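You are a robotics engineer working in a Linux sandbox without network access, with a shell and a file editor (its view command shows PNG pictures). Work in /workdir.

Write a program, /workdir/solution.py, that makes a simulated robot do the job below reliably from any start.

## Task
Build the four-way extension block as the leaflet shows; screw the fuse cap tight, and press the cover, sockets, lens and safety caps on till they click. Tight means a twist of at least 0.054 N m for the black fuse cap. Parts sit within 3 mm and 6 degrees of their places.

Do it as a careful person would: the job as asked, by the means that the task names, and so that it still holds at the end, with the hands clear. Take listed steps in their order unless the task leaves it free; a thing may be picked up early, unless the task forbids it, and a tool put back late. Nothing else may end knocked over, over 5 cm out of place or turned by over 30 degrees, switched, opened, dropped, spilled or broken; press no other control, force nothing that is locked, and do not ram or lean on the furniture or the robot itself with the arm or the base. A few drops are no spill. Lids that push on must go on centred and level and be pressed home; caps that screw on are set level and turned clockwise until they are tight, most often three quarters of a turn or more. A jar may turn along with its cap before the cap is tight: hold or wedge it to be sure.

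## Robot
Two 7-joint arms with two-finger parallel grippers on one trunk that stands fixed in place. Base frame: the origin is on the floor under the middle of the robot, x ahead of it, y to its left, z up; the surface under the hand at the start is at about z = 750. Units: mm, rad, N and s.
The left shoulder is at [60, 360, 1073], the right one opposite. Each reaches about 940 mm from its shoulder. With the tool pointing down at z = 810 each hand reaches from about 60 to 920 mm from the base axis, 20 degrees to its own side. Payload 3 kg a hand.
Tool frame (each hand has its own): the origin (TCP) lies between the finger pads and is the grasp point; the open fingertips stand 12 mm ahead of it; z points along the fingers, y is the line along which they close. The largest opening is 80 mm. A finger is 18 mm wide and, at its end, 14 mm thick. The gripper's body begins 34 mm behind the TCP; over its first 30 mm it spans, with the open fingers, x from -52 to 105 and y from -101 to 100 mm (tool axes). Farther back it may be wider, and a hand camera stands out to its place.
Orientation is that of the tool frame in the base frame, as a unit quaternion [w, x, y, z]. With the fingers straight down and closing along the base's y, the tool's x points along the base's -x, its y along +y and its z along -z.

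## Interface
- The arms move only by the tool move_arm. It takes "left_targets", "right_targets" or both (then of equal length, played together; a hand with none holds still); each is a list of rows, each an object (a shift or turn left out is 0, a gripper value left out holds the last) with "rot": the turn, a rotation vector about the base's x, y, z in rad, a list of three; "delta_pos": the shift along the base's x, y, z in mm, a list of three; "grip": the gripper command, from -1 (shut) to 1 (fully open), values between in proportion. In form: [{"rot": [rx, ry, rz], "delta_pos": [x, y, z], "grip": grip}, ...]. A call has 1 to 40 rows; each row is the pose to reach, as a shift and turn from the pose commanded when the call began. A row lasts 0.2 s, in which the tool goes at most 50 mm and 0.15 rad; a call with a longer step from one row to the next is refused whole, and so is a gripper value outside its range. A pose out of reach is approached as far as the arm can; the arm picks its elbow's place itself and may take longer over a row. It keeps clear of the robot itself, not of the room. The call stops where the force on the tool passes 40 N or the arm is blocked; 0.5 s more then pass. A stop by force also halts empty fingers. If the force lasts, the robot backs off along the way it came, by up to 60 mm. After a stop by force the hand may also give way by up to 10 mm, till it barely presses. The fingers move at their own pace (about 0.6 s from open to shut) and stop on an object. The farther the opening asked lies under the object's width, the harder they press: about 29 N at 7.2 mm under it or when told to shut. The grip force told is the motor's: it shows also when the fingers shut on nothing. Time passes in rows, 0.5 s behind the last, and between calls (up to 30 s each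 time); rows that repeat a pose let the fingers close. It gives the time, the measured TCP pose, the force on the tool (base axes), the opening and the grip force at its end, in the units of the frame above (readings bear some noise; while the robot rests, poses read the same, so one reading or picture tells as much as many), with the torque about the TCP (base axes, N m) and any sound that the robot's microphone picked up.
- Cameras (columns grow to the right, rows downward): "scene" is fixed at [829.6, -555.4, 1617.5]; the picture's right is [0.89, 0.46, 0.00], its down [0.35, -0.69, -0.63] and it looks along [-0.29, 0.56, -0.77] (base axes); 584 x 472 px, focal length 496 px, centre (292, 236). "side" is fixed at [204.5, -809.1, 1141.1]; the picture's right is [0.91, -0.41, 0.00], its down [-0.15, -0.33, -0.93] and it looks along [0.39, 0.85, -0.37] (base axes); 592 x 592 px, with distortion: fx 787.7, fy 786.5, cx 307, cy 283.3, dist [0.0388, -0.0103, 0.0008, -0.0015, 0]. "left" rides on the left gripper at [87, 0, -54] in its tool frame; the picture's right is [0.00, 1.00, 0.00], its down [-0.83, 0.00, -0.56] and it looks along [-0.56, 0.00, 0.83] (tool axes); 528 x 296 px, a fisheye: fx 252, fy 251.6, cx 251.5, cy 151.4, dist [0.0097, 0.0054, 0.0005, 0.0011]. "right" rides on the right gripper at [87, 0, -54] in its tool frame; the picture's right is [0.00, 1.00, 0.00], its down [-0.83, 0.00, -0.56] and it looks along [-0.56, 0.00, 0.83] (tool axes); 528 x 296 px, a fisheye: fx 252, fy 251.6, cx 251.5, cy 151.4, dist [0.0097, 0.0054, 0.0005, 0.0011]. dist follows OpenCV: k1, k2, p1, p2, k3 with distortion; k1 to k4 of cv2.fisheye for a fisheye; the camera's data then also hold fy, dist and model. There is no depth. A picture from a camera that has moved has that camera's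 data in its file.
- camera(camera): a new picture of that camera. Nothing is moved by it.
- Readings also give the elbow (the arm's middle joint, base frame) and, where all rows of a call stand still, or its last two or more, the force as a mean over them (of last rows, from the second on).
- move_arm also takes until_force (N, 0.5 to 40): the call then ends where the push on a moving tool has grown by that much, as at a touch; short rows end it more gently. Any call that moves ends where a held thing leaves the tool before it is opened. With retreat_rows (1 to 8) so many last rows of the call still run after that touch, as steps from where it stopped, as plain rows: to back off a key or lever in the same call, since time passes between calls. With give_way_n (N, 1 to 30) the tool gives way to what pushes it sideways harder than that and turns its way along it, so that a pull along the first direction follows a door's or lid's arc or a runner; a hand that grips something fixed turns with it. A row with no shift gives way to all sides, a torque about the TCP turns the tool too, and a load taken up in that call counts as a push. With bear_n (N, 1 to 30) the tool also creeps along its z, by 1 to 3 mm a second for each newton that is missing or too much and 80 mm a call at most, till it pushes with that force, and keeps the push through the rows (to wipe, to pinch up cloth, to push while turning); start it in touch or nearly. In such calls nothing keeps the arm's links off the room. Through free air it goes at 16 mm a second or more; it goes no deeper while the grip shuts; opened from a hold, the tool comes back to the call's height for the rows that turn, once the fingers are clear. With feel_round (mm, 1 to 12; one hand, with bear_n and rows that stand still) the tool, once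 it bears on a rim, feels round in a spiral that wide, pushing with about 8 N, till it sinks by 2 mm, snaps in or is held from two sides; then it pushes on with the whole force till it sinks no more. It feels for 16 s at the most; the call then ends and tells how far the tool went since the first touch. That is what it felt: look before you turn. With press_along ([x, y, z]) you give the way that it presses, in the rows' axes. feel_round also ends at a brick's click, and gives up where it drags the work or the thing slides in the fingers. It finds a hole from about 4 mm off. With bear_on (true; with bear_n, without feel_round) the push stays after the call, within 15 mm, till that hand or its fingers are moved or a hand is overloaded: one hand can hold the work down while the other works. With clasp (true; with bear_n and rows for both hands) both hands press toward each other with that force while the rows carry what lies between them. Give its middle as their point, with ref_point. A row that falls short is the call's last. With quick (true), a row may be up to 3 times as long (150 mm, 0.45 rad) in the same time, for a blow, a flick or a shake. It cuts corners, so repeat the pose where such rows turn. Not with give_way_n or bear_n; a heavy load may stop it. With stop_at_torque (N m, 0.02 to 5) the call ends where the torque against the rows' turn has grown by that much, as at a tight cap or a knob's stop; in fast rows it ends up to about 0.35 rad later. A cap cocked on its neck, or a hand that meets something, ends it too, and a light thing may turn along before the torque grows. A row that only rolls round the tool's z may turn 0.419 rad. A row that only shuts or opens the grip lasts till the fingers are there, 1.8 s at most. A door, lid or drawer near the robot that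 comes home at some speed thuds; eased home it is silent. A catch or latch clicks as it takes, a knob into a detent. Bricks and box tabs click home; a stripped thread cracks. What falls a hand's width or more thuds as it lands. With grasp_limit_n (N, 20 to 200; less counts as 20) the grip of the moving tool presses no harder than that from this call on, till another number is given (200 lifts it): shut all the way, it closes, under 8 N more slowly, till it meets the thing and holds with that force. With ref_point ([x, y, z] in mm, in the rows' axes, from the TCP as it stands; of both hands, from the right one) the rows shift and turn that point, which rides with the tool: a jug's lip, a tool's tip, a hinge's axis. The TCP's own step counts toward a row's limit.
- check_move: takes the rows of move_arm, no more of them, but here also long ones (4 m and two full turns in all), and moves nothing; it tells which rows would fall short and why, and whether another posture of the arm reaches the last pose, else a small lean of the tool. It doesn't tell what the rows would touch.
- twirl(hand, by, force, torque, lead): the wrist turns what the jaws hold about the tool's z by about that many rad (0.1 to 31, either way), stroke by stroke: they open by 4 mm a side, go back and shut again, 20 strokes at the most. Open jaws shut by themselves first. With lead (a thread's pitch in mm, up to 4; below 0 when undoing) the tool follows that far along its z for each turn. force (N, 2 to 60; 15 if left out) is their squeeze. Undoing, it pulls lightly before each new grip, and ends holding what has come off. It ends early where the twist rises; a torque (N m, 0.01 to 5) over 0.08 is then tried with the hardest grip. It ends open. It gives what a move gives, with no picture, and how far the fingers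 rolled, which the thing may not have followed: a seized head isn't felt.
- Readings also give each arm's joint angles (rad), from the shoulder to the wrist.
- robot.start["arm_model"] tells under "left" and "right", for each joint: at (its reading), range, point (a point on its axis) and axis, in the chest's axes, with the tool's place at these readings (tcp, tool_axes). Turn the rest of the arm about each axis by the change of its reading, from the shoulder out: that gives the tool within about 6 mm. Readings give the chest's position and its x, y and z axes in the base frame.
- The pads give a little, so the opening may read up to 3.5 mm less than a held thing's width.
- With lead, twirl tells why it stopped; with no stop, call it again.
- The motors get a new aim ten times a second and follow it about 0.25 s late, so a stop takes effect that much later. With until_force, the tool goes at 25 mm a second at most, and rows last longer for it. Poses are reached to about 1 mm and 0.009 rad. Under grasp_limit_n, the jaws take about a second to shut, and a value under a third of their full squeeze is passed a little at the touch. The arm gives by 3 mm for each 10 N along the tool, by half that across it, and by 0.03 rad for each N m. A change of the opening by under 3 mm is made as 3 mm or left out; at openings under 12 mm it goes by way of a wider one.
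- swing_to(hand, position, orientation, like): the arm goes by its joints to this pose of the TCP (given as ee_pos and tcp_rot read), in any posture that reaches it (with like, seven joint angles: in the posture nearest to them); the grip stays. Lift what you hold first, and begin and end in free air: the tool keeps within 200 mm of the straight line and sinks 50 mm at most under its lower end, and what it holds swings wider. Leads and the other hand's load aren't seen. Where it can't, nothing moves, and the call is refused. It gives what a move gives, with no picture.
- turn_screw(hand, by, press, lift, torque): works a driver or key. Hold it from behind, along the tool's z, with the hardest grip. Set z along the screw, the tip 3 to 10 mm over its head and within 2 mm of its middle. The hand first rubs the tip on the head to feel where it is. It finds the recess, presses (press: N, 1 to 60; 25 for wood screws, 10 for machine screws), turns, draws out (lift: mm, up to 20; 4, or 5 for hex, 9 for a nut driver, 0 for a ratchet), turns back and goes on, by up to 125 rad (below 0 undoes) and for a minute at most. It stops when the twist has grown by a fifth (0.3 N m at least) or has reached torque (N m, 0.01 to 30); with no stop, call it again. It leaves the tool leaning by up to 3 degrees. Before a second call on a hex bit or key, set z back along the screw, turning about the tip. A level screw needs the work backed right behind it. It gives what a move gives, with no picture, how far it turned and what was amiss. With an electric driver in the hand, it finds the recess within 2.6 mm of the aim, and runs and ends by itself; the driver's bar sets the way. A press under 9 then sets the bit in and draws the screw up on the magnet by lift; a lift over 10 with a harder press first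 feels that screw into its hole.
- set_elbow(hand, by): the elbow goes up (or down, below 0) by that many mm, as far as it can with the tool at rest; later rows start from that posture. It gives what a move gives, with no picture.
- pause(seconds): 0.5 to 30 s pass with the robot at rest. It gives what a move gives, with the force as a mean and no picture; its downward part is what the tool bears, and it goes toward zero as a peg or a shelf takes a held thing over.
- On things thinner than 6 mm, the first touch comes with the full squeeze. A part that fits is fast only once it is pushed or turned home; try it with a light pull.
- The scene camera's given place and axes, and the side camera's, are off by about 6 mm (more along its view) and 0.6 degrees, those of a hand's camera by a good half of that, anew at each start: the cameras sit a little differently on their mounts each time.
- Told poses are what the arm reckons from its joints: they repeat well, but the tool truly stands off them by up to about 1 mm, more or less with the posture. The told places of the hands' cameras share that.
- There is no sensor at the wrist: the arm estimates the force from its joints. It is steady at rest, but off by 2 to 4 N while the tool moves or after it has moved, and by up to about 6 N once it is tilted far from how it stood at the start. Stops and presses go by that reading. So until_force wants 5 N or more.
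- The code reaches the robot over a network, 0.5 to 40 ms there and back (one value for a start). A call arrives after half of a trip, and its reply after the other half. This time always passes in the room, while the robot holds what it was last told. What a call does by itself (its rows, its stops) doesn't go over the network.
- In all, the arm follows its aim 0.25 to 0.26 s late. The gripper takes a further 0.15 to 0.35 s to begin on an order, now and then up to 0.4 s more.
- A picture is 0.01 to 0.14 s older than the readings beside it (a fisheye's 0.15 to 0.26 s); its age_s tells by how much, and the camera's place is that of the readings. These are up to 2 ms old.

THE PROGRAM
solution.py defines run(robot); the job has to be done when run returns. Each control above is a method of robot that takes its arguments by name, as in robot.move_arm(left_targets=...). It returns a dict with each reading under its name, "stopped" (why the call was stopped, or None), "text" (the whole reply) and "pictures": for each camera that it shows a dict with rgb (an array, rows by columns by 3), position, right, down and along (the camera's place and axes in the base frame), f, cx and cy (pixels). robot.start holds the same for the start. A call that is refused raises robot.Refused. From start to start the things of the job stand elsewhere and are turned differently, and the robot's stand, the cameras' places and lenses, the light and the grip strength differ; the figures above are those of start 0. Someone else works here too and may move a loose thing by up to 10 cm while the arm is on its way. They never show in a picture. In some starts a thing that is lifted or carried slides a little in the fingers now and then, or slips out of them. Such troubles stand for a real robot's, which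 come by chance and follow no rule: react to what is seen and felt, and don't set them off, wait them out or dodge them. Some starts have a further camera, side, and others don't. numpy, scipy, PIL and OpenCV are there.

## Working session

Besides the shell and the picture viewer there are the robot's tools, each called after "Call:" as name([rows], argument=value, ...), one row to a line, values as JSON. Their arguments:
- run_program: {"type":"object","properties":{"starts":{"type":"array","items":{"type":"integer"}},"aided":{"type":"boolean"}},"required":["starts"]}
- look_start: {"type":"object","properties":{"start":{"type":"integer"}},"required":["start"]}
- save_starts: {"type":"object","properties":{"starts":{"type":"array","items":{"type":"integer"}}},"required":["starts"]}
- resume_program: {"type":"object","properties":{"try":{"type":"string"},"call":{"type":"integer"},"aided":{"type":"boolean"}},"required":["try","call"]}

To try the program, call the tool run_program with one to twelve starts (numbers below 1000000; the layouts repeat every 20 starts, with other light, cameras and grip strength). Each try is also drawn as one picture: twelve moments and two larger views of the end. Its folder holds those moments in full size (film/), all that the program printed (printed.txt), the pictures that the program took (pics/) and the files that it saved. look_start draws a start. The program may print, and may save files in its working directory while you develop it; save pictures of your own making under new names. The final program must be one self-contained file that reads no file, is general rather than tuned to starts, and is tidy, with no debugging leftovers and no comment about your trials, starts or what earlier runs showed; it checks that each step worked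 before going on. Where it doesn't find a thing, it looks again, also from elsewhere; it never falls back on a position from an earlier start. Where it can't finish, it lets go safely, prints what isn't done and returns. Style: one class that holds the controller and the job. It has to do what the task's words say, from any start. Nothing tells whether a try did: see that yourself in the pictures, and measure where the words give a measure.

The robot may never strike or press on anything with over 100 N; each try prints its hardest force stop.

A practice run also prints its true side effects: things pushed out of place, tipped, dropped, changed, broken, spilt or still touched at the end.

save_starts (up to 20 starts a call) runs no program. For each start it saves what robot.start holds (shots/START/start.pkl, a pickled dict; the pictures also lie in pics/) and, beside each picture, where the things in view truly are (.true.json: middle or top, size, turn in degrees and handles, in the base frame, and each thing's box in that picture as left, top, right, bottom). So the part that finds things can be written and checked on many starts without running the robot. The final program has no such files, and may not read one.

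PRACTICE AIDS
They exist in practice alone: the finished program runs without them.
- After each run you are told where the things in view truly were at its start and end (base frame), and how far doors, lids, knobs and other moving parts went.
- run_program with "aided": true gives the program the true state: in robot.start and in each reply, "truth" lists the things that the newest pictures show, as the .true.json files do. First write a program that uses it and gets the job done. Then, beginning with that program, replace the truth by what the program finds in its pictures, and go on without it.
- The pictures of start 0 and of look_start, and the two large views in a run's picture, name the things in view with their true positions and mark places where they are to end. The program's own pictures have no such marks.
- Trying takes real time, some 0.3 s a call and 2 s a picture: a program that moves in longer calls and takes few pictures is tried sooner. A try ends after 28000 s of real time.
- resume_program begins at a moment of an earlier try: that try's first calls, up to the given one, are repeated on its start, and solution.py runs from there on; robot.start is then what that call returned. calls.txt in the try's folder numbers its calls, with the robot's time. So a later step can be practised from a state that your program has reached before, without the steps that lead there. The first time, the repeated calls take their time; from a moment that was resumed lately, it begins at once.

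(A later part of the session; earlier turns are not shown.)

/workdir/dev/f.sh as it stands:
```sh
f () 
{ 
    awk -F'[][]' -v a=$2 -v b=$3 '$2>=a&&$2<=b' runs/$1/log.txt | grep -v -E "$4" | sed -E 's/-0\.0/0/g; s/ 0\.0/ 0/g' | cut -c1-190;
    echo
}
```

Call:
run_program(starts=[83,41,44,46,47,49,50,51,52,54,56,75], aided=true)

```text
start 83: the program ran to its end; ended at 1362 s after 837 calls; force stops 0; side effects: none; picture: runs/018_start83/film.png
truly, at the start (base frame, mm): black mains inlet middle [853.0, 429.0, 773.0], turned 9.0 degrees; brown contact rail middle [675.0, 305.0, 778.0], turned -90.0 degrees; green contact rail middle [725.0, 305.0, 778.0], turned -90.0 degrees; blue contact rail middle [775.0, 305.0, 778.0], turned -90.0 degrees; red push switch middle [782.0, 431.0, 779.0], turned -20.0 degrees; cartridge fuse middle [845.0, 220.0, 778.0], turned -90.0 degrees; white extension block cover middle [840.0, 0.0, 769.0], turned -90.0 degrees; black fuse cap middle [850.0, -220.0, 770.0], turned -90.0 degrees; orange pilot lens middle [850.0, -275.0, 777.0], turned -90.0 degrees; grey socket insert middle [583.0, -298.0, 757.0], turned -117.0 degrees; grey socket insert middle [685.0, -305.0, 769.0], turned -90.0 degrees; grey socket insert middle [767.0, -230.0, 769.0], turned -90.0 degrees; grey socket insert middle [767.0, -305.0, 769.0], turned -90.0 degrees; yellow safety cap middle [588.0, -176.0, 762.0], turned 18.0 degrees; yellow safety cap middle [767.0, -380.0, 776.0], turned -90.0 degrees; white extension block base middle [730.0, 0.0, 778.0], turned -90.0 degrees
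truly, at the end (base frame, mm): black mains inlet middle [731.0, 154.0, 776.0], turned -90.0 degrees; brown contact rail middle [716.0, -52.0, 775.0], turned -90.0 degrees; green contact rail middle [730.0, -53.0, 775.0], turned -90.0 degrees; blue contact rail middle [746.0, -52.0, 775.0], turned -90.0 degrees; red push switch middle [731.0, 121.0, 782.0], turned -90.0 degrees; cartridge fuse middle [731.0, 64.0, 792.0], turned -106.0 degrees; white extension block cover middle [731.0, 0.0, 786.0], turned -90.0 degrees; black fuse cap middle [731.0, 64.0, 804.0], turned -90.0 degrees; orange pilot lens middle [731.0, 92.0, 796.0], turned -30.0 degrees; grey socket insert middle [731.0, -128.0, 794.0], turned -90.0 degrees; grey socket insert middle [731.0, -28.0, 794.0], turned -90.0 degrees; grey socket insert middle [731.0, -78.0, 794.0], turned -90.0 degrees; grey socket insert middle [731.0, 22.0, 794.0], turned -90.0 degrees; yellow safety cap middle [731.0, -78.0, 803.0], turned -90.0 degrees; yellow safety cap middle [731.0, -128.0, 803.0], turned -90.0 degrees
The extension block is built.

start 41: the program ran to its end; ended at 2317 s after 1668 calls; force stops 1, the hardest at 40 N; side effects: none; picture: runs/018_start41/film.png
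truly, at the start (base frame, mm): black mains inlet middle [677.0, 530.0, 773.0], turned 80.0 degrees; brown contact rail middle [575.0, 405.0, 778.0], turned -90.0 degrees; green contact rail middle [625.0, 405.0, 778.0], turned -90.0 degrees; blue contact rail middle [675.0, 405.0, 778.0], turned -90.0 degrees; red push switch middle [751.0, 533.0, 779.0], turned 152.0 degrees; cartridge fuse middle [745.0, 320.0, 778.0], turned -90.0 degrees; white extension block cover middle [740.0, 100.0, 769.0], turned -90.0 degrees; black fuse cap middle [750.0, -120.0, 770.0], turned -90.0 degrees; orange pilot lens middle [750.0, -175.0, 777.0], turned -90.0 degrees; grey socket insert middle [476.0, -202.0, 757.0], turned 4.0 degrees; grey socket insert middle [493.0, -279.0, 759.0], turned 127.0 degrees; grey socket insert middle [667.0, -130.0, 769.0], turned -90.0 degrees; grey socket insert middle [667.0, -205.0, 769.0], turned -90.0 degrees; yellow safety cap middle [585.0, -280.0, 776.0], turned -90.0 degrees; yellow safety cap middle [667.0, -280.0, 776.0], turned -90.0 degrees; white extension block base middle [630.0, 100.0, 778.0], turned -90.0 degrees
truly, at the end (base frame, mm): black mains inlet middle [630.0, 254.0, 776.0], turned -90.0 degrees; brown contact rail middle [615.0, 47.0, 775.0], turned -90.0 degrees; green contact rail middle [630.0, 48.0, 775.0], turned -90.0 degrees; blue contact rail middle [645.0, 48.0, 775.0], turned -90.0 degrees; red push switch middle [630.0, 220.0, 782.0], turned 90.0 degrees; cartridge fuse middle [631.0, 165.0, 792.0], turned -110.0 degrees; white extension block cover middle [630.0, 101.0, 786.0], turned -90.0 degrees; black fuse cap middle [630.0, 165.0, 804.0], turned -60.0 degrees; orange pilot lens middle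 [630.0, 193.0, 796.0], turned -45.0 degrees; grey socket insert middle [630.0, -27.0, 794.0], turned 90.0 degrees; grey socket insert middle [490.0, -279.0, 759.0], turned 127.0 degrees; grey socket insert middle [666.0, -143.0, 769.0], turned -88.0 degrees; grey socket insert middle [630.0, 73.0, 794.0], turned -90.0 degrees; yellow safety cap middle [585.0, -280.0, 776.0], turned -90.0 degrees; yellow safety cap middle [667.0, -280.0, 776.0], turned -90.0 degrees
Stopped: the socket could not be fitted. Not fitted: socket, socket, socket, safety cap, safety cap.

start 44: the program ran to its end; ended at 1754 s after 1033 calls; force stops 0; side effects: none; picture: runs/018_start44/film.png
truly, at the start (base frame, mm): black mains inlet middle [754.0, 469.0, 773.0], turned -111.0 degrees; brown contact rail middle [525.0, 355.0, 778.0], turned -90.0 degrees; green contact rail middle [575.0, 355.0, 778.0], turned -90.0 degrees; blue contact rail middle [625.0, 355.0, 778.0], turned -90.0 degrees; red push switch middle [670.0, 490.0, 779.0], turned 92.0 degrees; cartridge fuse middle [695.0, 270.0, 778.0], turned -90.0 degrees; white extension block cover middle [690.0, 50.0, 769.0], turned -90.0 degrees; black fuse cap middle [700.0, -170.0, 770.0], turned -90.0 degrees; orange pilot lens middle [700.0, -225.0, 777.0], turned -90.0 degrees; grey socket insert middle [449.0, -205.0, 762.0], turned -15.0 degrees; grey socket insert middle [436.0, -308.0, 757.0], turned -150.0 degrees; grey socket insert middle [617.0, -180.0, 769.0], turned -90.0 degrees; grey socket insert middle [617.0, -255.0, 769.0], turned -90.0 degrees; yellow safety cap middle [535.0, -330.0, 776.0], turned -90.0 degrees; yellow safety cap middle [617.0, -330.0, 776.0], turned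 -90.0 degrees; white extension block base middle [580.0, 50.0, 778.0], turned -90.0 degrees
truly, at the end (base frame, mm): black mains inlet middle [580.0, 203.0, 776.0], turned -91.0 degrees; brown contact rail middle [565.0, -3.0, 775.0], turned -90.0 degrees; green contact rail middle [580.0, -3.0, 775.0], turned -90.0 degrees; blue contact rail middle [595.0, -3.0, 775.0], turned -90.0 degrees; red push switch middle [580.0, 170.0, 782.0], turned -90.0 degrees; cartridge fuse middle [640.0, 195.0, 778.0], turned -97.0 degrees; white extension block cover middle [580.0, 50.0, 786.0], turned -90.0 degrees; black fuse cap middle [700.0, -170.0, 770.0], turned -90.0 degrees; orange pilot lens middle [700.0, -225.0, 777.0], turned -90.0 degrees; grey socket insert middle [449.0, -205.0, 762.0], turned -15.0 degrees; grey socket insert middle [436.0, -308.0, 757.0], turned -150.0 degrees; grey socket insert middle [617.0, -180.0, 769.0], turned -90.0 degrees; grey socket insert middle [617.0, -255.0, 769.0], turned -90.0 degrees; yellow safety cap middle [535.0, -330.0, 776.0], turned -90.0 degrees; yellow safety cap middle [617.0, -330.0, 776.0], turned -90.0 degrees
truly, parts that move: left cabinet door turns from 0 (shut) to 100 (open) degrees: 0 at the start, 0 to 0 on the way, 0 at the end
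Stopped: the fuse could not be fitted. Not fitted: fuse, fuse cap, lens, socket, socket, socket, socket, safety cap, safety cap.

start 46: the program ran to its end; ended at 1105 s after 668 calls; force stops 0; side effects: none; picture: runs/018_start46/film.png
truly, at the start (base frame, mm): black mains inlet middle [736.0, 418.0, 773.0], turned 94.0 degrees; brown contact rail middle [575.0, 305.0, 778.0], turned -90.0 degrees; green contact rail middle [625.0, 305.0, 778.0], turned -90.0 degrees; blue contact rail middle [675.0, 305.0, 778.0], turned -90.0 degrees; red push switch middle [745.0, 275.0, 779.0], turned -90.0 degrees; cartridge fuse middle [745.0, 220.0, 778.0], turned -90.0 degrees; white extension block cover middle [740.0, 0.0, 769.0], turned -90.0 degrees; black fuse cap middle [750.0, -220.0, 770.0], turned -90.0 degrees; orange pilot lens middle [750.0, -275.0, 777.0], turned -90.0 degrees; grey socket insert middle [585.0, -230.0, 769.0], turned -90.0 degrees; grey socket insert middle [496.0, -205.0, 759.0], turned 101.0 degrees; grey socket insert middle [667.0, -230.0, 769.0], turned -90.0 degrees; grey socket insert middle [667.0, -305.0, 769.0], turned -90.0 degrees; yellow safety cap middle [506.0, -441.0, 762.0], turned 94.0 degrees; yellow safety cap middle [667.0, -380.0, 776.0], turned -90.0 degrees; white extension block base middle [630.0, 0.0, 778.0], turned -90.0 degrees
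truly, at the end (base frame, mm): black mains inlet middle [630.0, 153.0, 776.0], turned -90.0 degrees; brown contact rail middle [615.0, -53.0, 775.0], turned -90.0 degrees; green contact rail middle [630.0, -53.0, 775.0], turned -90.0 degrees; blue contact rail middle [645.0, -53.0, 775.0], turned -90.0 degrees; red push switch middle [630.0, 120.0, 782.0], turned -90.0 degrees; cartridge fuse middle [630.0, 64.0, 792.0], turned -105.0 degrees; white extension block cover middle [630.0, 0.0, 786.0], turned -90.0 degrees; black fuse cap middle [630.0, 64.0, 804.0], turned -75.0 degrees; orange pilot lens middle [630.0, 92.0, 796.0], turned -30.0 degrees; grey socket insert middle [630.0, -28.0, 794.0], turned -90.0 degrees; grey socket insert middle [630.0, -128.0, 794.0], turned 90.0 degrees; grey socket insert middle [630.0, -78.0, 794.0], turned -90.0 degrees; grey socket insert middle [630.0, 22.0, 794.0], turned -90.0 degrees; yellow safety cap middle [630.0, -78.0, 803.0], turned 90.0 degrees; yellow safety cap middle [630.0, -128.0, 803.0], turned -90.0 degrees
truly, parts that move: top left built-in cupboard drawer slides from 0 (shut) to 353 (open) mm: 0 at the start, 0 to 0 on the way, 0 at the end
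The extension block is built.

start 47: the program ran to its end; ended at 1572 s after 957 calls; force stops 0; side effects: none; picture: runs/018_start47/film.png
truly, at the start (base frame, mm): black mains inlet middle [810.0, 376.0, 773.0], turned -124.0 degrees; brown contact rail middle [625.0, 255.0, 778.0], turned -90.0 degrees; green contact rail middle [675.0, 255.0, 778.0], turned -90.0 degrees; blue contact rail middle [725.0, 255.0, 778.0], turned -90.0 degrees; red push switch middle [795.0, 225.0, 779.0], turned -90.0 degrees; cartridge fuse middle [795.0, 170.0, 778.0], turned -90.0 degrees; white extension block cover middle [790.0, -50.0, 769.0], turned -90.0 degrees; black fuse cap middle [800.0, -270.0, 770.0], turned -90.0 degrees; orange pilot lens middle [800.0, -325.0, 777.0], turned -90.0 degrees; grey socket insert middle [534.0, -294.0, 757.0], turned -85.0 degrees; grey socket insert middle [635.0, -355.0, 769.0], turned -90.0 degrees; grey socket insert middle [717.0, -280.0, 769.0], turned -90.0 degrees; grey socket insert middle [717.0, -355.0, 769.0], turned -90.0 degrees; yellow safety cap middle [538.0, -218.0, 762.0], turned 114.0 degrees; yellow safety cap middle [717.0, -430.0, 776.0], turned -90.0 degrees; white extension block base middle [680.0, -50.0, 778.0], turned -90.0 degrees
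truly, at the end (base frame, mm): black mains inlet middle [679.0, 103.0, 776.0], turned -90.0 degrees; brown contact rail middle [665.0, -103.0, 775.0], turned -90.0 degrees; green contact rail middle [680.0, -103.0, 775.0], turned -90.0 degrees; blue contact rail middle [695.0, -103.0, 775.0], turned -90.0 degrees; red push switch middle [679.0, 70.0, 782.0], turned -90.0 degrees; cartridge fuse middle [755.0, 115.0, 778.0], turned -96.0 degrees; white extension block cover middle [680.0, -50.0, 786.0], turned -90.0 degrees; black fuse cap middle [800.0, -270.0, 770.0], turned -90.0 degrees; orange pilot lens middle [800.0, -325.0, 777.0], turned -90.0 degrees; grey socket insert middle [534.0, -294.0, 757.0], turned -85.0 degrees; grey socket insert middle [635.0, -355.0, 769.0], turned -90.0 degrees; grey socket insert middle [717.0, -280.0, 769.0], turned -90.0 degrees; grey socket insert middle [717.0, -355.0, 769.0], turned -90.0 degrees; yellow safety cap middle [538.0, -218.0, 762.0], turned 114.0 degrees; yellow safety cap middle [717.0, -430.0, 776.0], turned -90.0 degrees
truly, parts that move: top left built-in cupboard drawer slides from 0 (shut) to 353 (open) mm: 0 at the start, 0 to 0 on the way, 0 at the end
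Stopped: the fuse could not be fitted. Not fitted: fuse, fuse cap, lens, socket, socket, socket, socket, safety cap, safety cap.

start 49: the program ran to its end; ended at 972 s after 582 calls; force stops 0; side effects: none; picture: runs/018_start49/film.png
truly, at the start (base frame, mm): black mains inlet middle [700.0, 520.0, 773.0], turned 16.0 degrees; brown contact rail middle [525.0, 405.0, 778.0], turned -90.0 degrees; green contact rail middle [575.0, 405.0, 778.0], turned -90.0 degrees; blue contact rail middle [625.0, 405.0, 778.0], turned -90.0 degrees; red push switch middle [695.0, 375.0, 779.0], turned -90.0 degrees; cartridge fuse middle [695.0, 320.0, 778.0], turned -90.0 degrees; white extension block cover middle [690.0, 100.0, 769.0], turned -90.0 degrees; black fuse cap middle [700.0, -120.0, 770.0], turned -90.0 degrees; orange pilot lens middle [700.0, -175.0, 777.0], turned -90.0 degrees; grey socket insert middle [440.0, -190.0, 757.0], turned 80.0 degrees; grey socket insert middle [430.0, -125.0, 757.0], turned -172.0 degrees; grey socket insert middle [617.0, -130.0, 769.0], turned -90.0 degrees; grey socket insert middle [617.0, -205.0, 769.0], turned -90.0 degrees; yellow safety cap middle [448.0, -299.0, 762.0], turned 144.0 degrees; yellow safety cap middle [617.0, -280.0, 776.0], turned -90.0 degrees; white extension block base middle [580.0, 100.0, 778.0], turned -90.0 degrees
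truly, at the end (base frame, mm): black mains inlet middle [581.0, 252.0, 776.0], turned -90.0 degrees; brown contact rail middle [565.0, 46.0, 775.0], turned -90.0 degrees; green contact rail middle [580.0, 46.0, 775.0], turned -90.0 degrees; blue contact rail middle [594.0, 46.0, 775.0], turned -90.0 degrees; red push switch middle [581.0, 219.0, 782.0], turned 90.0 degrees; cartridge fuse middle [580.0, 163.0, 792.0], turned -105.0 degrees; white extension block cover middle [580.0, 99.0, 786.0], turned -90.0 degrees; black fuse cap middle [580.0, 163.0, 804.0], turned -61.0 degrees; orange pilot lens middle [687.0, -124.0, 768.0], turned -160.0 degrees; grey socket insert middle [440.0, -190.0, 757.0], turned 80.0 degrees; grey socket insert middle [430.0, -125.0, 757.0], turned -172.0 degrees; grey socket insert middle [617.0, -130.0, 769.0], turned -90.0 degrees; grey socket insert middle [617.0, -205.0, 769.0], turned -90.0 degrees; yellow safety cap middle [448.0, -299.0, 762.0], turned 144.0 degrees; yellow safety cap middle [617.0, -280.0, 776.0], turned -90.0 degrees; white extension block base middle [580.0, 99.0, 778.0], turned -90.0 degrees
truly, parts that move: top left built-in cupboard drawer slides from 0 (shut) to 353 (open) mm: 0 at the start, 0 to 0 on the way, 0 at the end
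Stopped: the left arm is blocked. Not fitted: lens, socket, socket, socket, socket, safety cap, safety cap.

start 50: the program ran to its end; ended at 1047 s after 658 calls; force stops 0; side effects: none; picture: runs/018_start50/film.png
truly, at the start (base frame, mm): black mains inlet middle [745.0, 372.0, 773.0], turned 27.0 degrees; brown contact rail middle [525.0, 255.0, 778.0], turned -90.0 degrees; green contact rail middle [575.0, 255.0, 778.0], turned -90.0 degrees; blue contact rail middle [625.0, 255.0, 778.0], turned -90.0 degrees; red push switch middle [664.0, 379.0, 779.0], turned -73.0 degrees; cartridge fuse middle [695.0, 170.0, 778.0], turned -90.0 degrees; white extension block cover middle [690.0, -50.0, 769.0], turned -90.0 degrees; black fuse cap middle [700.0, -270.0, 770.0], turned -90.0 degrees; orange pilot lens middle [700.0, -325.0, 777.0], turned -90.0 degrees; grey socket insert middle [535.0, -280.0, 769.0], turned -90.0 degrees; grey socket insert middle [448.0, -271.0, 763.0], turned -42.0 degrees; grey socket insert middle [617.0, -280.0, 769.0], turned -90.0 degrees; grey socket insert middle [617.0, -355.0, 769.0], turned -90.0 degrees; yellow safety cap middle [439.0, -443.0, 762.0], turned -62.0 degrees; yellow safety cap middle [617.0, -430.0, 776.0], turned -90.0 degrees; white extension block base middle [580.0, -50.0, 778.0], turned -90.0 degrees
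truly, at the end (base frame, mm): black mains inlet middle [580.0, 103.0, 776.0], turned -90.0 degrees; brown contact rail middle [565.0, -103.0, 775.0], turned -90.0 degrees; green contact rail middle [580.0, -103.0, 775.0], turned -90.0 degrees; blue contact rail middle [595.0, -103.0, 775.0], turned -90.0 degrees; red push switch middle [580.0, 70.0, 782.0], turned -90.0 degrees; cartridge fuse middle [580.0, 14.0, 792.0], turned -105.0 degrees; white extension block cover middle [580.0, -50.0, 786.0], turned -90.0 degrees; black fuse cap middle [580.0, 14.0, 804.0], turned -75.0 degrees; orange pilot lens middle [580.0, 42.0, 796.0], turned -31.0 degrees; grey socket insert middle [581.0, -178.0, 794.0], turned -90.0 degrees; grey socket insert middle [580.0, -28.0, 794.0], turned 90.0 degrees; grey socket insert middle [580.0, -128.0, 794.0], turned -90.0 degrees; grey socket insert middle [580.0, -78.0, 794.0], turned -90.0 degrees; yellow safety cap middle [580.0, -128.0, 803.0], turned -90.0 degrees; yellow safety cap middle [581.0, -178.0, 803.0], turned -90.0 degrees
truly, parts that move: top left built-in cupboard drawer slides from 0 (shut) to 353 (open) mm: 0 at the start, 0 to 0 on the way, 0 at the end
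The extension block is built.

start 51: the program ran to its end; ended at 1449 s after 842 calls; force stops 0; side effects: none; picture: runs/018_start51/film.png
truly, at the start (base frame, mm): black mains inlet middle [617.0, 540.0, 773.0], turned -88.0 degrees; brown contact rail middle [525.0, 405.0, 778.0], turned -90.0 degrees; green contact rail middle [575.0, 405.0, 778.0], turned -90.0 degrees; blue contact rail middle [625.0, 405.0, 778.0], turned -90.0 degrees; red push switch middle [714.0, 519.0, 779.0], turned -138.0 degrees; cartridge fuse middle [695.0, 320.0, 778.0], turned -90.0 degrees; white extension block cover middle [690.0, 100.0, 769.0], turned -90.0 degrees; black fuse cap middle [700.0, -120.0, 770.0], turned -90.0 degrees; orange pilot lens middle [700.0, -175.0, 777.0], turned -90.0 degrees; grey socket insert middle [443.0, -43.0, 759.0], turned -132.0 degrees; grey socket insert middle [443.0, -122.0, 759.0], turned 134.0 degrees; grey socket insert middle [617.0, -130.0, 769.0], turned -90.0 degrees; grey socket insert middle [617.0, -205.0, 769.0], turned -90.0 degrees; yellow safety cap middle [454.0, -188.0, 762.0], turned -47.0 degrees; yellow safety cap middle [617.0, -280.0, 776.0], turned -90.0 degrees; white extension block base middle [580.0, 100.0, 778.0], turned -90.0 degrees
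truly, at the end (base frame, mm): black mains inlet middle [581.0, 254.0, 776.0], turned -90.0 degrees; brown contact rail middle [566.0, 47.0, 775.0], turned -90.0 degrees; green contact rail middle [581.0, 47.0, 775.0], turned -90.0 degrees; blue contact rail middle [596.0, 48.0, 775.0], turned -90.0 degrees; red push switch middle [580.0, 220.0, 782.0], turned 89.0 degrees; cartridge fuse middle [648.0, 254.0, 778.0], turned -96.0 degrees; white extension block cover middle [580.0, 100.0, 786.0], turned -90.0 degrees; black fuse cap middle [700.0, -120.0, 770.0], turned -90.0 degrees; orange pilot lens middle [700.0, -175.0, 777.0], turned -90.0 degrees; grey socket insert middle [443.0, -43.0, 759.0], turned -132.0 degrees; grey socket insert middle [443.0, -122.0, 759.0], turned 134.0 degrees; grey socket insert middle [617.0, -130.0, 769.0], turned -90.0 degrees; grey socket insert middle [617.0, -205.0, 769.0], turned -90.0 degrees; yellow safety cap middle [454.0, -188.0, 762.0], turned -47.0 degrees; yellow safety cap middle [617.0, -280.0, 776.0], turned -90.0 degrees; white extension block base middle [580.0, 100.0, 778.0], turned -90.0 degrees
truly, parts that move: left cabinet door turns from 0 (shut) to 100 (open) degrees: 0 at the start, 0 to 0 on the way, 0 at the end
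Stopped: the fuse could not be fitted. Not fitted: fuse, fuse cap, lens, socket, socket, socket, socket, safety cap, safety cap.

start 52: the program ran to its end; ended at 1432 s after 881 calls; force stops 0; side effects: none; picture: runs/018_start52/film.png
truly, at the start (base frame, mm): black mains inlet middle [669.0, 431.0, 773.0], turned 66.0 degrees; brown contact rail middle [525.0, 305.0, 778.0], turned -90.0 degrees; green contact rail middle [575.0, 305.0, 778.0], turned -90.0 degrees; blue contact rail middle [625.0, 305.0, 778.0], turned -90.0 degrees; red push switch middle [728.0, 414.0, 779.0], turned 136.0 degrees; cartridge fuse middle [695.0, 220.0, 778.0], turned -90.0 degrees; white extension block cover middle [690.0, 0.0, 769.0], turned -90.0 degrees; black fuse cap middle [700.0, -220.0, 770.0], turned -90.0 degrees; orange pilot lens middle [700.0, -275.0, 777.0], turned -90.0 degrees; grey socket insert middle [434.0, -230.0, 757.0], turned 112.0 degrees; grey socket insert middle [535.0, -305.0, 769.0], turned -90.0 degrees; grey socket insert middle [617.0, -230.0, 769.0], turned -90.0 degrees; grey socket insert middle [617.0, -305.0, 769.0], turned -90.0 degrees; yellow safety cap middle [430.0, -349.0, 762.0], turned -98.0 degrees; yellow safety cap middle [617.0, -380.0, 776.0], turned -90.0 degrees; white extension block base middle [580.0, 0.0, 778.0], turned -90.0 degrees
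truly, at the end (base frame, mm): black mains inlet middle [581.0, 153.0, 776.0], turned -90.0 degrees; brown contact rail middle [566.0, -53.0, 775.0], turned -90.0 degrees; green contact rail middle [581.0, -53.0, 775.0], turned -90.0 degrees; blue contact rail middle [596.0, -53.0, 775.0], turned -90.0 degrees; red push switch middle [581.0, 120.0, 782.0], turned 90.0 degrees; cartridge fuse middle [676.0, 195.0, 778.0], turned -92.0 degrees; white extension block cover middle [581.0, 0.0, 786.0], turned -90.0 degrees; black fuse cap middle [700.0, -220.0, 770.0], turned -90.0 degrees; orange pilot lens middle [700.0, -275.0, 777.0], turned -90.0 degrees; grey socket insert middle [434.0, -230.0, 757.0], turned 112.0 degrees; grey socket insert middle [535.0, -305.0, 769.0], turned -90.0 degrees; grey socket insert middle [617.0, -230.0, 769.0], turned -90.0 degrees; grey socket insert middle [617.0, -305.0, 769.0], turned -90.0 degrees; yellow safety cap middle [430.0, -349.0, 762.0], turned -98.0 degrees; yellow safety cap middle [617.0, -380.0, 776.0], turned -90.0 degrees
truly, parts that move: top left built-in cupboard drawer slides from 0 (shut) to 353 (open) mm: 0 at the start, 0 to 0 on the way, 0 at the end
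Stopped: the fuse could not be fitted. Not fitted: fuse, fuse cap, lens, socket, socket, socket, socket, safety cap, safety cap.

start 54: the program ran to its end; ended at 1242 s after 761 calls; force stops 0; side effects: none; picture: runs/018_start54/film.png
truly, at the start (base frame, mm): black mains inlet middle [724.0, 583.0, 773.0], turned -76.0 degrees; brown contact rail middle [625.0, 455.0, 778.0], turned -90.0 degrees; green contact rail middle [675.0, 455.0, 778.0], turned -90.0 degrees; blue contact rail middle [725.0, 455.0, 778.0], turned -90.0 degrees; red push switch middle [795.0, 425.0, 779.0], turned -90.0 degrees; cartridge fuse middle [795.0, 370.0, 778.0], turned -90.0 degrees; white extension block cover middle [790.0, 150.0, 769.0], turned -90.0 degrees; black fuse cap middle [800.0, -70.0, 770.0], turned -90.0 degrees; orange pilot lens middle [800.0, -125.0, 777.0], turned -90.0 degrees; grey socket insert middle [539.0, -87.0, 757.0], turned -99.0 degrees; grey socket insert middle [528.0, -196.0, 757.0], turned -31.0 degrees; grey socket insert middle [717.0, -80.0, 769.0], turned -90.0 degrees; grey socket insert middle [717.0, -155.0, 769.0], turned -90.0 degrees; yellow safety cap middle [635.0, -230.0, 776.0], turned -90.0 degrees; yellow safety cap middle [717.0, -230.0, 776.0], turned -90.0 degrees; white extension block base middle [680.0, 150.0, 778.0], turned -90.0 degrees
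truly, at the end (base frame, mm): black mains inlet middle [681.0, 303.0, 776.0], turned -90.0 degrees; brown contact rail middle [665.0, 97.0, 775.0], turned -90.0 degrees; green contact rail middle [680.0, 97.0, 775.0], turned -90.0 degrees; blue contact rail middle [696.0, 97.0, 775.0], turned -90.0 degrees; red push switch middle [680.0, 270.0, 782.0], turned -90.0 degrees; cartridge fuse middle [680.0, 214.0, 792.0], turned -103.0 degrees; white extension block cover middle [680.0, 150.0, 786.0], turned -90.0 degrees; black fuse cap middle [680.0, 214.0, 804.0], turned -60.0 degrees; orange pilot lens middle [680.0, 242.0, 796.0], turned 15.0 degrees; grey socket insert middle [680.0, 122.0, 794.0], turned -90.0 degrees; grey socket insert middle [680.0, 22.0, 794.0], turned -90.0 degrees; grey socket insert middle [680.0, 172.0, 794.0], turned -90.0 degrees; grey socket insert middle [680.0, 72.0, 794.0], turned -90.0 degrees; yellow safety cap middle [680.0, 22.0, 803.0], turned 90.0 degrees; yellow safety cap middle [680.0, 72.0, 803.0], turned -90.0 degrees
The extension block is built.

start 56: the program ran to its end; ended at 1684 s after 975 calls; force stops 0; side effects: none; picture: runs/018_start56/film.png
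truly, at the start (base frame, mm): black mains inlet middle [745.0, 490.0, 773.0], turned -90.0 degrees; brown contact rail middle [575.0, 455.0, 778.0], turned -90.0 degrees; green contact rail middle [625.0, 455.0, 778.0], turned -90.0 degrees; blue contact rail middle [675.0, 455.0, 778.0], turned -90.0 degrees; red push switch middle [745.0, 425.0, 779.0], turned -90.0 degrees; cartridge fuse middle [745.0, 370.0, 778.0], turned -90.0 degrees; white extension block cover middle [740.0, 150.0, 769.0], turned -90.0 degrees; black fuse cap middle [750.0, -70.0, 770.0], turned -90.0 degrees; orange pilot lens middle [750.0, -125.0, 777.0], turned -90.0 degrees; grey socket insert middle [494.0, -212.0, 759.0], turned 34.0 degrees; grey socket insert middle [585.0, -155.0, 769.0], turned -90.0 degrees; grey socket insert middle [667.0, -80.0, 769.0], turned -90.0 degrees; grey socket insert middle [667.0, -155.0, 769.0], turned -90.0 degrees; yellow safety cap middle [488.0, -90.0, 762.0], turned -53.0 degrees; yellow safety cap middle [667.0, -230.0, 776.0], turned -90.0 degrees; white extension block base middle [630.0, 150.0, 778.0], turned -90.0 degrees
truly, at the end (base frame, mm): black mains inlet middle [631.0, 303.0, 776.0], turned -90.0 degrees; brown contact rail middle [616.0, 97.0, 775.0], turned -90.0 degrees; green contact rail middle [631.0, 96.0, 775.0], turned -90.0 degrees; blue contact rail middle [646.0, 97.0, 775.0], turned -90.0 degrees; red push switch middle [631.0, 270.0, 782.0], turned 89.0 degrees; cartridge fuse middle [718.0, 332.0, 778.0], turned -94.0 degrees; white extension block cover middle [631.0, 150.0, 786.0], turned -90.0 degrees; black fuse cap middle [750.0, -70.0, 770.0], turned -90.0 degrees; orange pilot lens middle [750.0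, -125.0, 777.0], turned -90.0 degrees; grey socket insert middle [494.0, -212.0, 759.0], turned 34.0 degrees; grey socket insert middle [585.0, -155.0, 769.0], turned -90.0 degrees; grey socket insert middle [667.0, -80.0, 769.0], turned -90.0 degrees; grey socket insert middle [667.0, -155.0, 769.0], turned -90.0 degrees; yellow safety cap middle [488.0, -90.0, 762.0], turned -53.0 degrees; yellow safety cap middle [667.0, -230.0, 776.0], turned -90.0 degrees; white extension block base middle [631.0, 150.0, 778.0], turned -90.0 degrees
truly, parts that move: top left built-in cupboard drawer slides from 0 (shut) to 353 (open) mm: 0 at the start, 0 to 0 on the way, 0 at the end
Stopped: the fuse could not be fitted. Not fitted: fuse, fuse cap, lens, socket, socket, socket, socket, safety cap, safety cap.

start 75: the program ran to its end; ended at 1513 s after 915 calls; force stops 0; side effects: none; picture: runs/018_start75/film.png
truly, at the start (base frame, mm): black mains inlet middle [745.0, 290.0, 773.0], turned -90.0 degrees; brown contact rail middle [575.0, 255.0, 778.0], turned -90.0 degrees; green contact rail middle [625.0, 255.0, 778.0], turned -90.0 degrees; blue contact rail middle [675.0, 255.0, 778.0], turned -90.0 degrees; red push switch middle [784.0, 361.0, 779.0], turned 9.0 degrees; cartridge fuse middle [745.0, 170.0, 778.0], turned -90.0 degrees; white extension block cover middle [740.0, -50.0, 769.0], turned -90.0 degrees; black fuse cap middle [750.0, -270.0, 770.0], turned -90.0 degrees; orange pilot lens middle [750.0, -325.0, 777.0], turned -90.0 degrees; grey socket insert middle [585.0, -280.0, 769.0], turned -90.0 degrees; grey socket insert middle [484.0, -236.0, 757.0], turned -27.0 degrees; grey socket insert middle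 [667.0, -280.0, 769.0], turned -90.0 degrees; grey socket insert middle [667.0, -355.0, 769.0], turned -90.0 degrees; yellow safety cap middle [479.0, -306.0, 762.0], turned -97.0 degrees; yellow safety cap middle [667.0, -430.0, 776.0], turned -90.0 degrees; white extension block base middle [630.0, -50.0, 778.0], turned -90.0 degrees
truly, at the end (base frame, mm): black mains inlet middle [630.0, 104.0, 776.0], turned -90.0 degrees; brown contact rail middle [616.0, -103.0, 775.0], turned -90.0 degrees; green contact rail middle [630.0, -102.0, 775.0], turned -90.0 degrees; blue contact rail middle [645.0, -102.0, 775.0], turned -90.0 degrees; red push switch middle [630.0, 70.0, 782.0], turned -90.0 degrees; cartridge fuse middle [714.0, 128.0, 778.0], turned -94.0 degrees; white extension block cover middle [630.0, -50.0, 786.0], turned -90.0 degrees; black fuse cap middle [750.0, -270.0, 770.0], turned -90.0 degrees; orange pilot lens middle [750.0, -325.0, 777.0], turned -90.0 degrees; grey socket insert middle [585.0, -280.0, 769.0], turned -90.0 degrees; grey socket insert middle [484.0, -236.0, 757.0], turned -27.0 degrees; grey socket insert middle [667.0, -280.0, 769.0], turned -90.0 degrees; grey socket insert middle [667.0, -355.0, 769.0], turned -90.0 degrees; yellow safety cap middle [479.0, -306.0, 762.0], turned -97.0 degrees; yellow safety cap middle [667.0, -430.0, 776.0], turned -90.0 degrees
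truly, parts that move: top left built-in cupboard drawer slides from 0 (shut) to 353 (open) mm: 0 at the start, 0 to 0 on the way, 0 at the end; left cabinet door turns from 0 (shut) to 100 (open) degrees: 0 at the start, 0 to 0 on the way, 0 at the end
Stopped: the fuse could not be fitted. Not fitted: fuse, fuse cap, lens, socket, socket, socket, socket, safety cap, safety cap.
```

```bash
cd /workdir; python3 dev/ev.py 018; grep -h "SLIP {" runs/018*/log.txt | tr -d "{}':1" 
```

```text
41 E400 inlet0:LOST@101,MOUNT@103,exam@125 | switch1:slid@167(-0.8 -0.0 2.7|0.0 -0.0 -0.0) | brownrail2:LOST@190,MOUNT@192,EXAM@211,stock@246,exam@263,lean@269,rubx9@285 | cover5:rub@376 | fusecap7:LOST@425,MOUNT@427,exam@446,yaw@[-59.0] | socket10:rubx620@561,prod@588,MOUNTx12@590,slidx10@609(0.9 -0.2 -0.5|-0.0 -4.3 0.0),INSx30@632,examx2@1114,LOST@1127,FORCE@1322
44 E427 brownrail2:LOST@163,MOUNT@165,EXAMx2@186,stockx2@222,exam@292,lean@299,slid@308(-0.4 0.0 2.8|-0.1 0.0 0.1) | cover5:LOST@387,MOUNT@389,exam@408,stock@408,slid@423(0.1 -0.3 4.4|0.3 0.0 -0.2),rub@430 | fuse6:LOST@449,MOUNT@451,EXAMx10@470,examx2@831
46 E364 inlet0:LOST@104,MOUNT@106,exam@127 | switch1:LOST@168,MOUNT@170,exam@191 | cover5:LOST@313,MOUNT@315,examx2@339,stockx2@339,TAKE@343,lean@376,rub@391 | fusecap7:yaw@[-75.0] | socket9:lean@501 | socket11:rub@571 | socket12:rub@601
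47 E375 switch1:LOST@128,MOUNT@130,exam@151 | brownrail2:LOST@192,MOUNT@194,exam@215 | bluerail4:rub@292 | cover5:LOST@316,MOUNT@318,exam@337,stock@337 | fuse6:LOST@381,MOUNT@383,EXAMx11@403,exam@952
49 E580 brownrail2:LOST@163,MOUNT@165,exam@183,lean@190 | cover5:rub@287 | fusecap7:yaw@[-60.0] | lens8:LOST@369,MOUNT@371,examx3@391,rescuex3@399,LEANTx17@414,BLOCKEDx12@414,HANDx2@431
50 E372 inlet0:LOST@98,MOUNT@100,exam@120 | switch1:LOST@160,MOUNT@162,exam@183 | greenrail3:rubx4@261 | fusecap7:LOST@375,PINCH@375,TAKE@375,exam@395,yaw@[-75.0] | socket9:rubx20@482,prod@509 | socket10:slid@526(-0.8 -0.1 4.4|-0.0 0.0 0.0) | socket12:lean@573,rub@592
51 E444 fuse6:LOST@265,MOUNT@267,EXAMx8@287,examx4@590
52 E393 inlet0:rubx2@113 | fuse6:LOST@277,MOUNT@279,EXAMx12@298
54 E423 switch1:LOST@139,MOUNT@141,exam@161 | brownrail2:rub@210 | cover5:TAKE@278,examx2@296,stockx2@296,LOST@309,MOUNT@311,lean@340 | fusecap7:relay@396,ERRpinch@420(-2.4 0.5 0.8),ERRheld@428(-2.4 0.1 -0.4),yaw@[-60.0] | socket12:rubx7@604 | safetycap13:LOST@634,MOUNT@636 | safetycap14:exam@713,rescue@721
56 E460 inlet0:LOST@100,MOUNT@102,EXAM@122,stock@156,exam@173 | greenrail3:rubx9@280 | cover5:LOST@334,MOUNT@336,exam@357,stock@357 | fuse6:examx3@437,LOST@450,MOUNT@452,EXAMx9@472
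75 E371 inlet0:rub@109 | greenrail3:LOST@181,PINCH@181,TAKE@181,exam@202 | bluerail4:insp@257,MOUNT@257,rub@284 | fuse6:LOST@334,MOUNT@336,EXAMx11@355,exam@811
83 E381 inlet0:LOST@112,MOUNT@114,exam@133 | switch1:LOST@173,MOUNT@175,examx3@195,rescuex3@202,stock@238,PINCH@256,TAKEx2@256,REFx4@290,slid@295(-6.5 0.3 -0.1|-0.0 -0.0 0.0),ERRheld@295(20.8 -1.5 -2.9) | fusecap7:relayx2@545,LOST@550,PINCH@550,TAKE@550,exam@569,yaw@[-90.0] | socket9:rubx2@683 | socket11:rub@741
[0] SLIP brown rail , fuse cap , safety cap 
[0] SLIP brown rail , fuse cap , fuse 
[0] SLIP inlet , switch , cover 
[0] SLIP switch , brown rail , fuse 
[0] SLIP brown rail , lens , socket 
[0] SLIP inlet , switch , fuse cap 
[0] SLIP fuse , lens , fuse cap 
[0] SLIP socket , fuse cap , fuse 
[0] SLIP switch , safety cap , cover 
[0] SLIP fuse , inlet , cover 
[0] SLIP fuse , socket , safety cap 
[0] SLIP inlet , switch , fuse cap 
```

```bash
cd /workdir && grep -H "left the tool" runs/018*/log.txt | sed -E 's/runs.018_start//; s/.log.txt//; s/F \([^)]*\)//' | grep -v EMUL | cut -c1-150; source dev/f.sh; f 018_start41 520 640 "~|insert/rub"
```

```text
41:[101]    bring/travel l t170 (638.9 301.8 834.8)  op 0.0 E356 stopped in row 10 (left hand): the held thing left the tool; the commanded pose is no
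41:[1127]    bring/travel r t1649 (666.4 -134.7 817.1)  op 1.5 E-245 stopped in row 1 (right hand): the held thing left the tool; the commanded pose i
44:[387]    bring/travel l t619 (595.9 50.5 830.0)  op 0.0 E213 stopped in row 4 (left hand): the held thing left the tool; the commanded pose is now 
47:[316]    bring/travel r t480 (790.3 -49.9 805.9)  op 0.0 E-227 stopped in row 1 (right hand): the held thing left the tool; the commanded pose is n
75:[181]    pinch/rise l t265 (625.1 255.2 818.5)  op 0.0 E242 stopped in row 2 (left hand): the held thing left the tool; the commanded pose is now t
[520]    grasp/set_opening r t881 (476.0 -201.8 770.4) F (-1.1 0 -0.6) op 47.8 E-237  
[526]  held 0.61>0.61 0.61>0.61 0.61>0.61 (-0.6 -0.1 0|0 0 0) T-err(0.0 0.8 0.7) yaw 1 Ttilt 0
[526]  block 0.68>0.73 (629.2 99.6 762.9|0.0 0 0.3) T-err(-0.8 -0.4 1.2) yaw 0 Ttilt 0
[530]  held 0.59>0.59 0.59>0.59 0.59>0.59 (-0.5 -0.1 0|0 0 0) T-err(0.5 0.5 1.1) yaw 0 Ttilt 0
[530]  block 0.79>0.80 (629.3 99.5 762.9|0.0 0 0.2) T-err(-0.7 -0.5 1.3) yaw 0 Ttilt 0
[530]  seat (629.7 -29.0 807.6)
[531]    mount/insert r t892 (629.5 -29.2 817.1) F (-2.0 1.4 -1.2) op 47.8 E-202  
[532]    insert/lower r t894 (630.1 -28.8 811.0) F (-0.2 -0.2 -0.3) op 47.8 E-201 touch 
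[533]    press/lower r t898 (630.8 -28.6 807.1) F (-1.7 -1.0 1.6) op 47.8 E-202 touch ['heard: snap']
[534]    mount/release r t899 (629.7 -28.8 807.0) F (-0.7 0.1 0.9) op 47.8 E-202  
[535]    release/set_opening r t900 (629.6 -28.6 805.9) F (-2.4 -0.2 -1.9) op 55.8 E-202  
[538]  block 0.80>0.79 (629.5 99.7 762.6|0.0 0 0.2) T-err(-0.5 -0.3 0.9) yaw 0 Ttilt 0
[538]  inspect 0.79>0.80 (0.0 0.2 -0.2|0.0 0 -0.1) misfit 0.4 T-err(0.0 0.4 0.8) yaw 0 Ttilt 0
[538] ===== socket 10 cpu 204
[541]  confirm True 0.66 0.66 (667.3 -205.0 762.8|0 0 0.3)
[544]  settle 0.60>0.60 (667.4 -204.9 762.8|0.0 0 0.4)
[544]  pinch right final cost 0.6 w42 s0.52 (667.5 -204.9 782.3|0.0 0 0.5) -> (629.9 72.4 807.3|0.0 0 0.1) T-err(0.5 0.1 0.8) yaw 1 Ttilt 0
[547]    pinch/lower r t918 (667.2 -204.8 781.8) F (-1.7 -1.8 -1.2) op 50.8 E-217  
[548]    grasp/set_opening r t920 (667.2 -204.8 781.9) F (-1.5 -1.8 -1.3) op 41.2 E-217  
[553]  held 0.33>0.33 0.33>0.33 0.33>0.33 (-0.2 -0.1 0.1|0 0 0) T-err(0.6 -0.1 0.8) yaw 0 Ttilt 0
[553]  block 0.61>0.63 (629.6 100.2 762.7|0.0 0 0.2) T-err(-0.4 0.2 1.1) yaw 0 Ttilt 0
[557]  held 0.31>0.31 0.31>0.31 0.31>0.31 (-0.1 -0.1 0|0 0 0) T-err(0.6 0.3 0.2) yaw -0 Ttilt 0
[557]  block 0.50>0.51 (629.3 100.3 762.8|0.0 0 0.2) T-err(-0.7 0.3 1.2) yaw 0 Ttilt 0
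[557]  seat (629.0 72.4 807.0)
[558]    mount/insert r t930 (629.2 72.5 816.1) F (-0.6 0.2 -2.2) op 41.2 E-135  
[559]    insert/lower r t932 (629.8 72.9 810.4) F (-1.8 0.7 0.2) op 41.2 E-134 touch 
[560]    press/lower r t937 (630.5 72.5 807.0) F (0.6 -0.8 0.4) op 41.2 E-134 touch 
[581]    mount/release r t960 (629.7 71.1 807.0) F (3.4 3.8 0.6) op 41.2 E-136  
[582]    release/set_opening r t962 (629.8 71.3 807.2) F (0.9 0.6 -0.6) op 49.2 E-136  
[585]  block 0.49>0.48 (629.0 99.9 762.8|0.0 0 0.3) T-err(-1.0 -0.1 1.1) yaw 0 Ttilt 0
[585]  inspect 0.35>0.49 (1.2 -0.2 0.8|0 0 -0.5) misfit 1.7 T-err(0.9 0.4 -1.2) yaw -1 Ttilt 5
[588]    prod/lower r t970 (629.4 71.3 817.4) F (-2.0 1.0 -1.4) op 0 E-154 touch 
[589]    press/lower r t975 (629.8 71.7 817.1) F (-0.5 -1.4 2.5) op 0 E-155 touch 
[590]  MOUNT FAILED
[593]  confirm True 0.68 0.68 (667.2 -129.7 762.8|0.0 0 0.5)
[596]  settle 0.73>0.73 (667.2 -129.6 762.8|0.0 0 0.3)
[596]  pinch right final cost 0.7 w48 s0.78 (667.2 -129.6 782.3|0.0 0 90.2) -> (629.9 72.4 807.3|0.0 0 90.1) T-err(0.2 0.4 0.8) yaw 0 Ttilt 0
[599]    pinch/lower r t999 (667.4 -129.9 782.9) F (-1.7 0.3 -0.9) op 57.0 E-239  
[600]    grasp/set_opening r t1000 (667.2 -129.6 782.3) F (-3.4 0.4 -1.3) op 47.8 E-239  
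[605]  held 0.65>0.65 0.65>0.65 0.65>0.65 (-0.1 -0.2 -0.1|0 0 0) T-err(-0.2 0.8 0.7) yaw 0 Ttilt 0
[605]  block 0.91>0.94 (630.3 100.4 762.4|0.0 0 0.3) T-err(-0.7 -0.6 0.8) yaw 0 Ttilt 0
[609]  held 0.45>0.45 0.45>0.45 0.45<<0.60 (0.9 -0.2 -0.5|0 -4.3 0) T-err(0.0 -0.1 0.4) yaw 0 Ttilt 5
[609]  block 0.91>0.94 (630.5 100.5 762.3|0.0 0 0.3) T-err(-0.5 -0.5 0.7) yaw 0 Ttilt 0
[609]  seat (630.4 73.4 806.2)
[610]    mount/insert r t1010 (631.2 73.8 823.1) F (-5.8 -6.9 21.0) op 47.8 E-166  
[611]    insert/lower r t1011 (631.2 73.8 823.1) F (-2.0 -1.5 2.7) op 47.8 E-166 touch 
[631]    insert/lower r t1034 (627.9 70.5 822.1) F (-1.7 -1.8 2.9) op 47.8 E-166 touch 
[632]  INSERT FAILED
[634]    bring/travel r t1036 (630.2 73.5 820.6) F (-3.8 -1.4 4.7) op 47.5 E-167  ['heard: snap']
[636]  held 0.48>0.46 0.48>0.50 0.48<<0.68 (-0.1 0 -0.9|0.0 -2.6 0) T-err(-0.2 0.5 0.6) yaw -1 Ttilt 2
[636]  block 0.85>0.87 (629.9 100.6 762.4|0.0 0 0.4) T-err(-0.1 -0.4 0.8) yaw 0 Ttilt 0
[636]  seat (629.8 73.2 805.4)
[637]    mount/insert r t1039 (630.9 74.5 819.8) F (-0.5 1.5 13.7) op 47.8 E-162  
[638]    insert/lower r t1040 (630.7 73.4 820.0) F (0.0 -0.3 3.3) op 47.8 E-162 touch 
```

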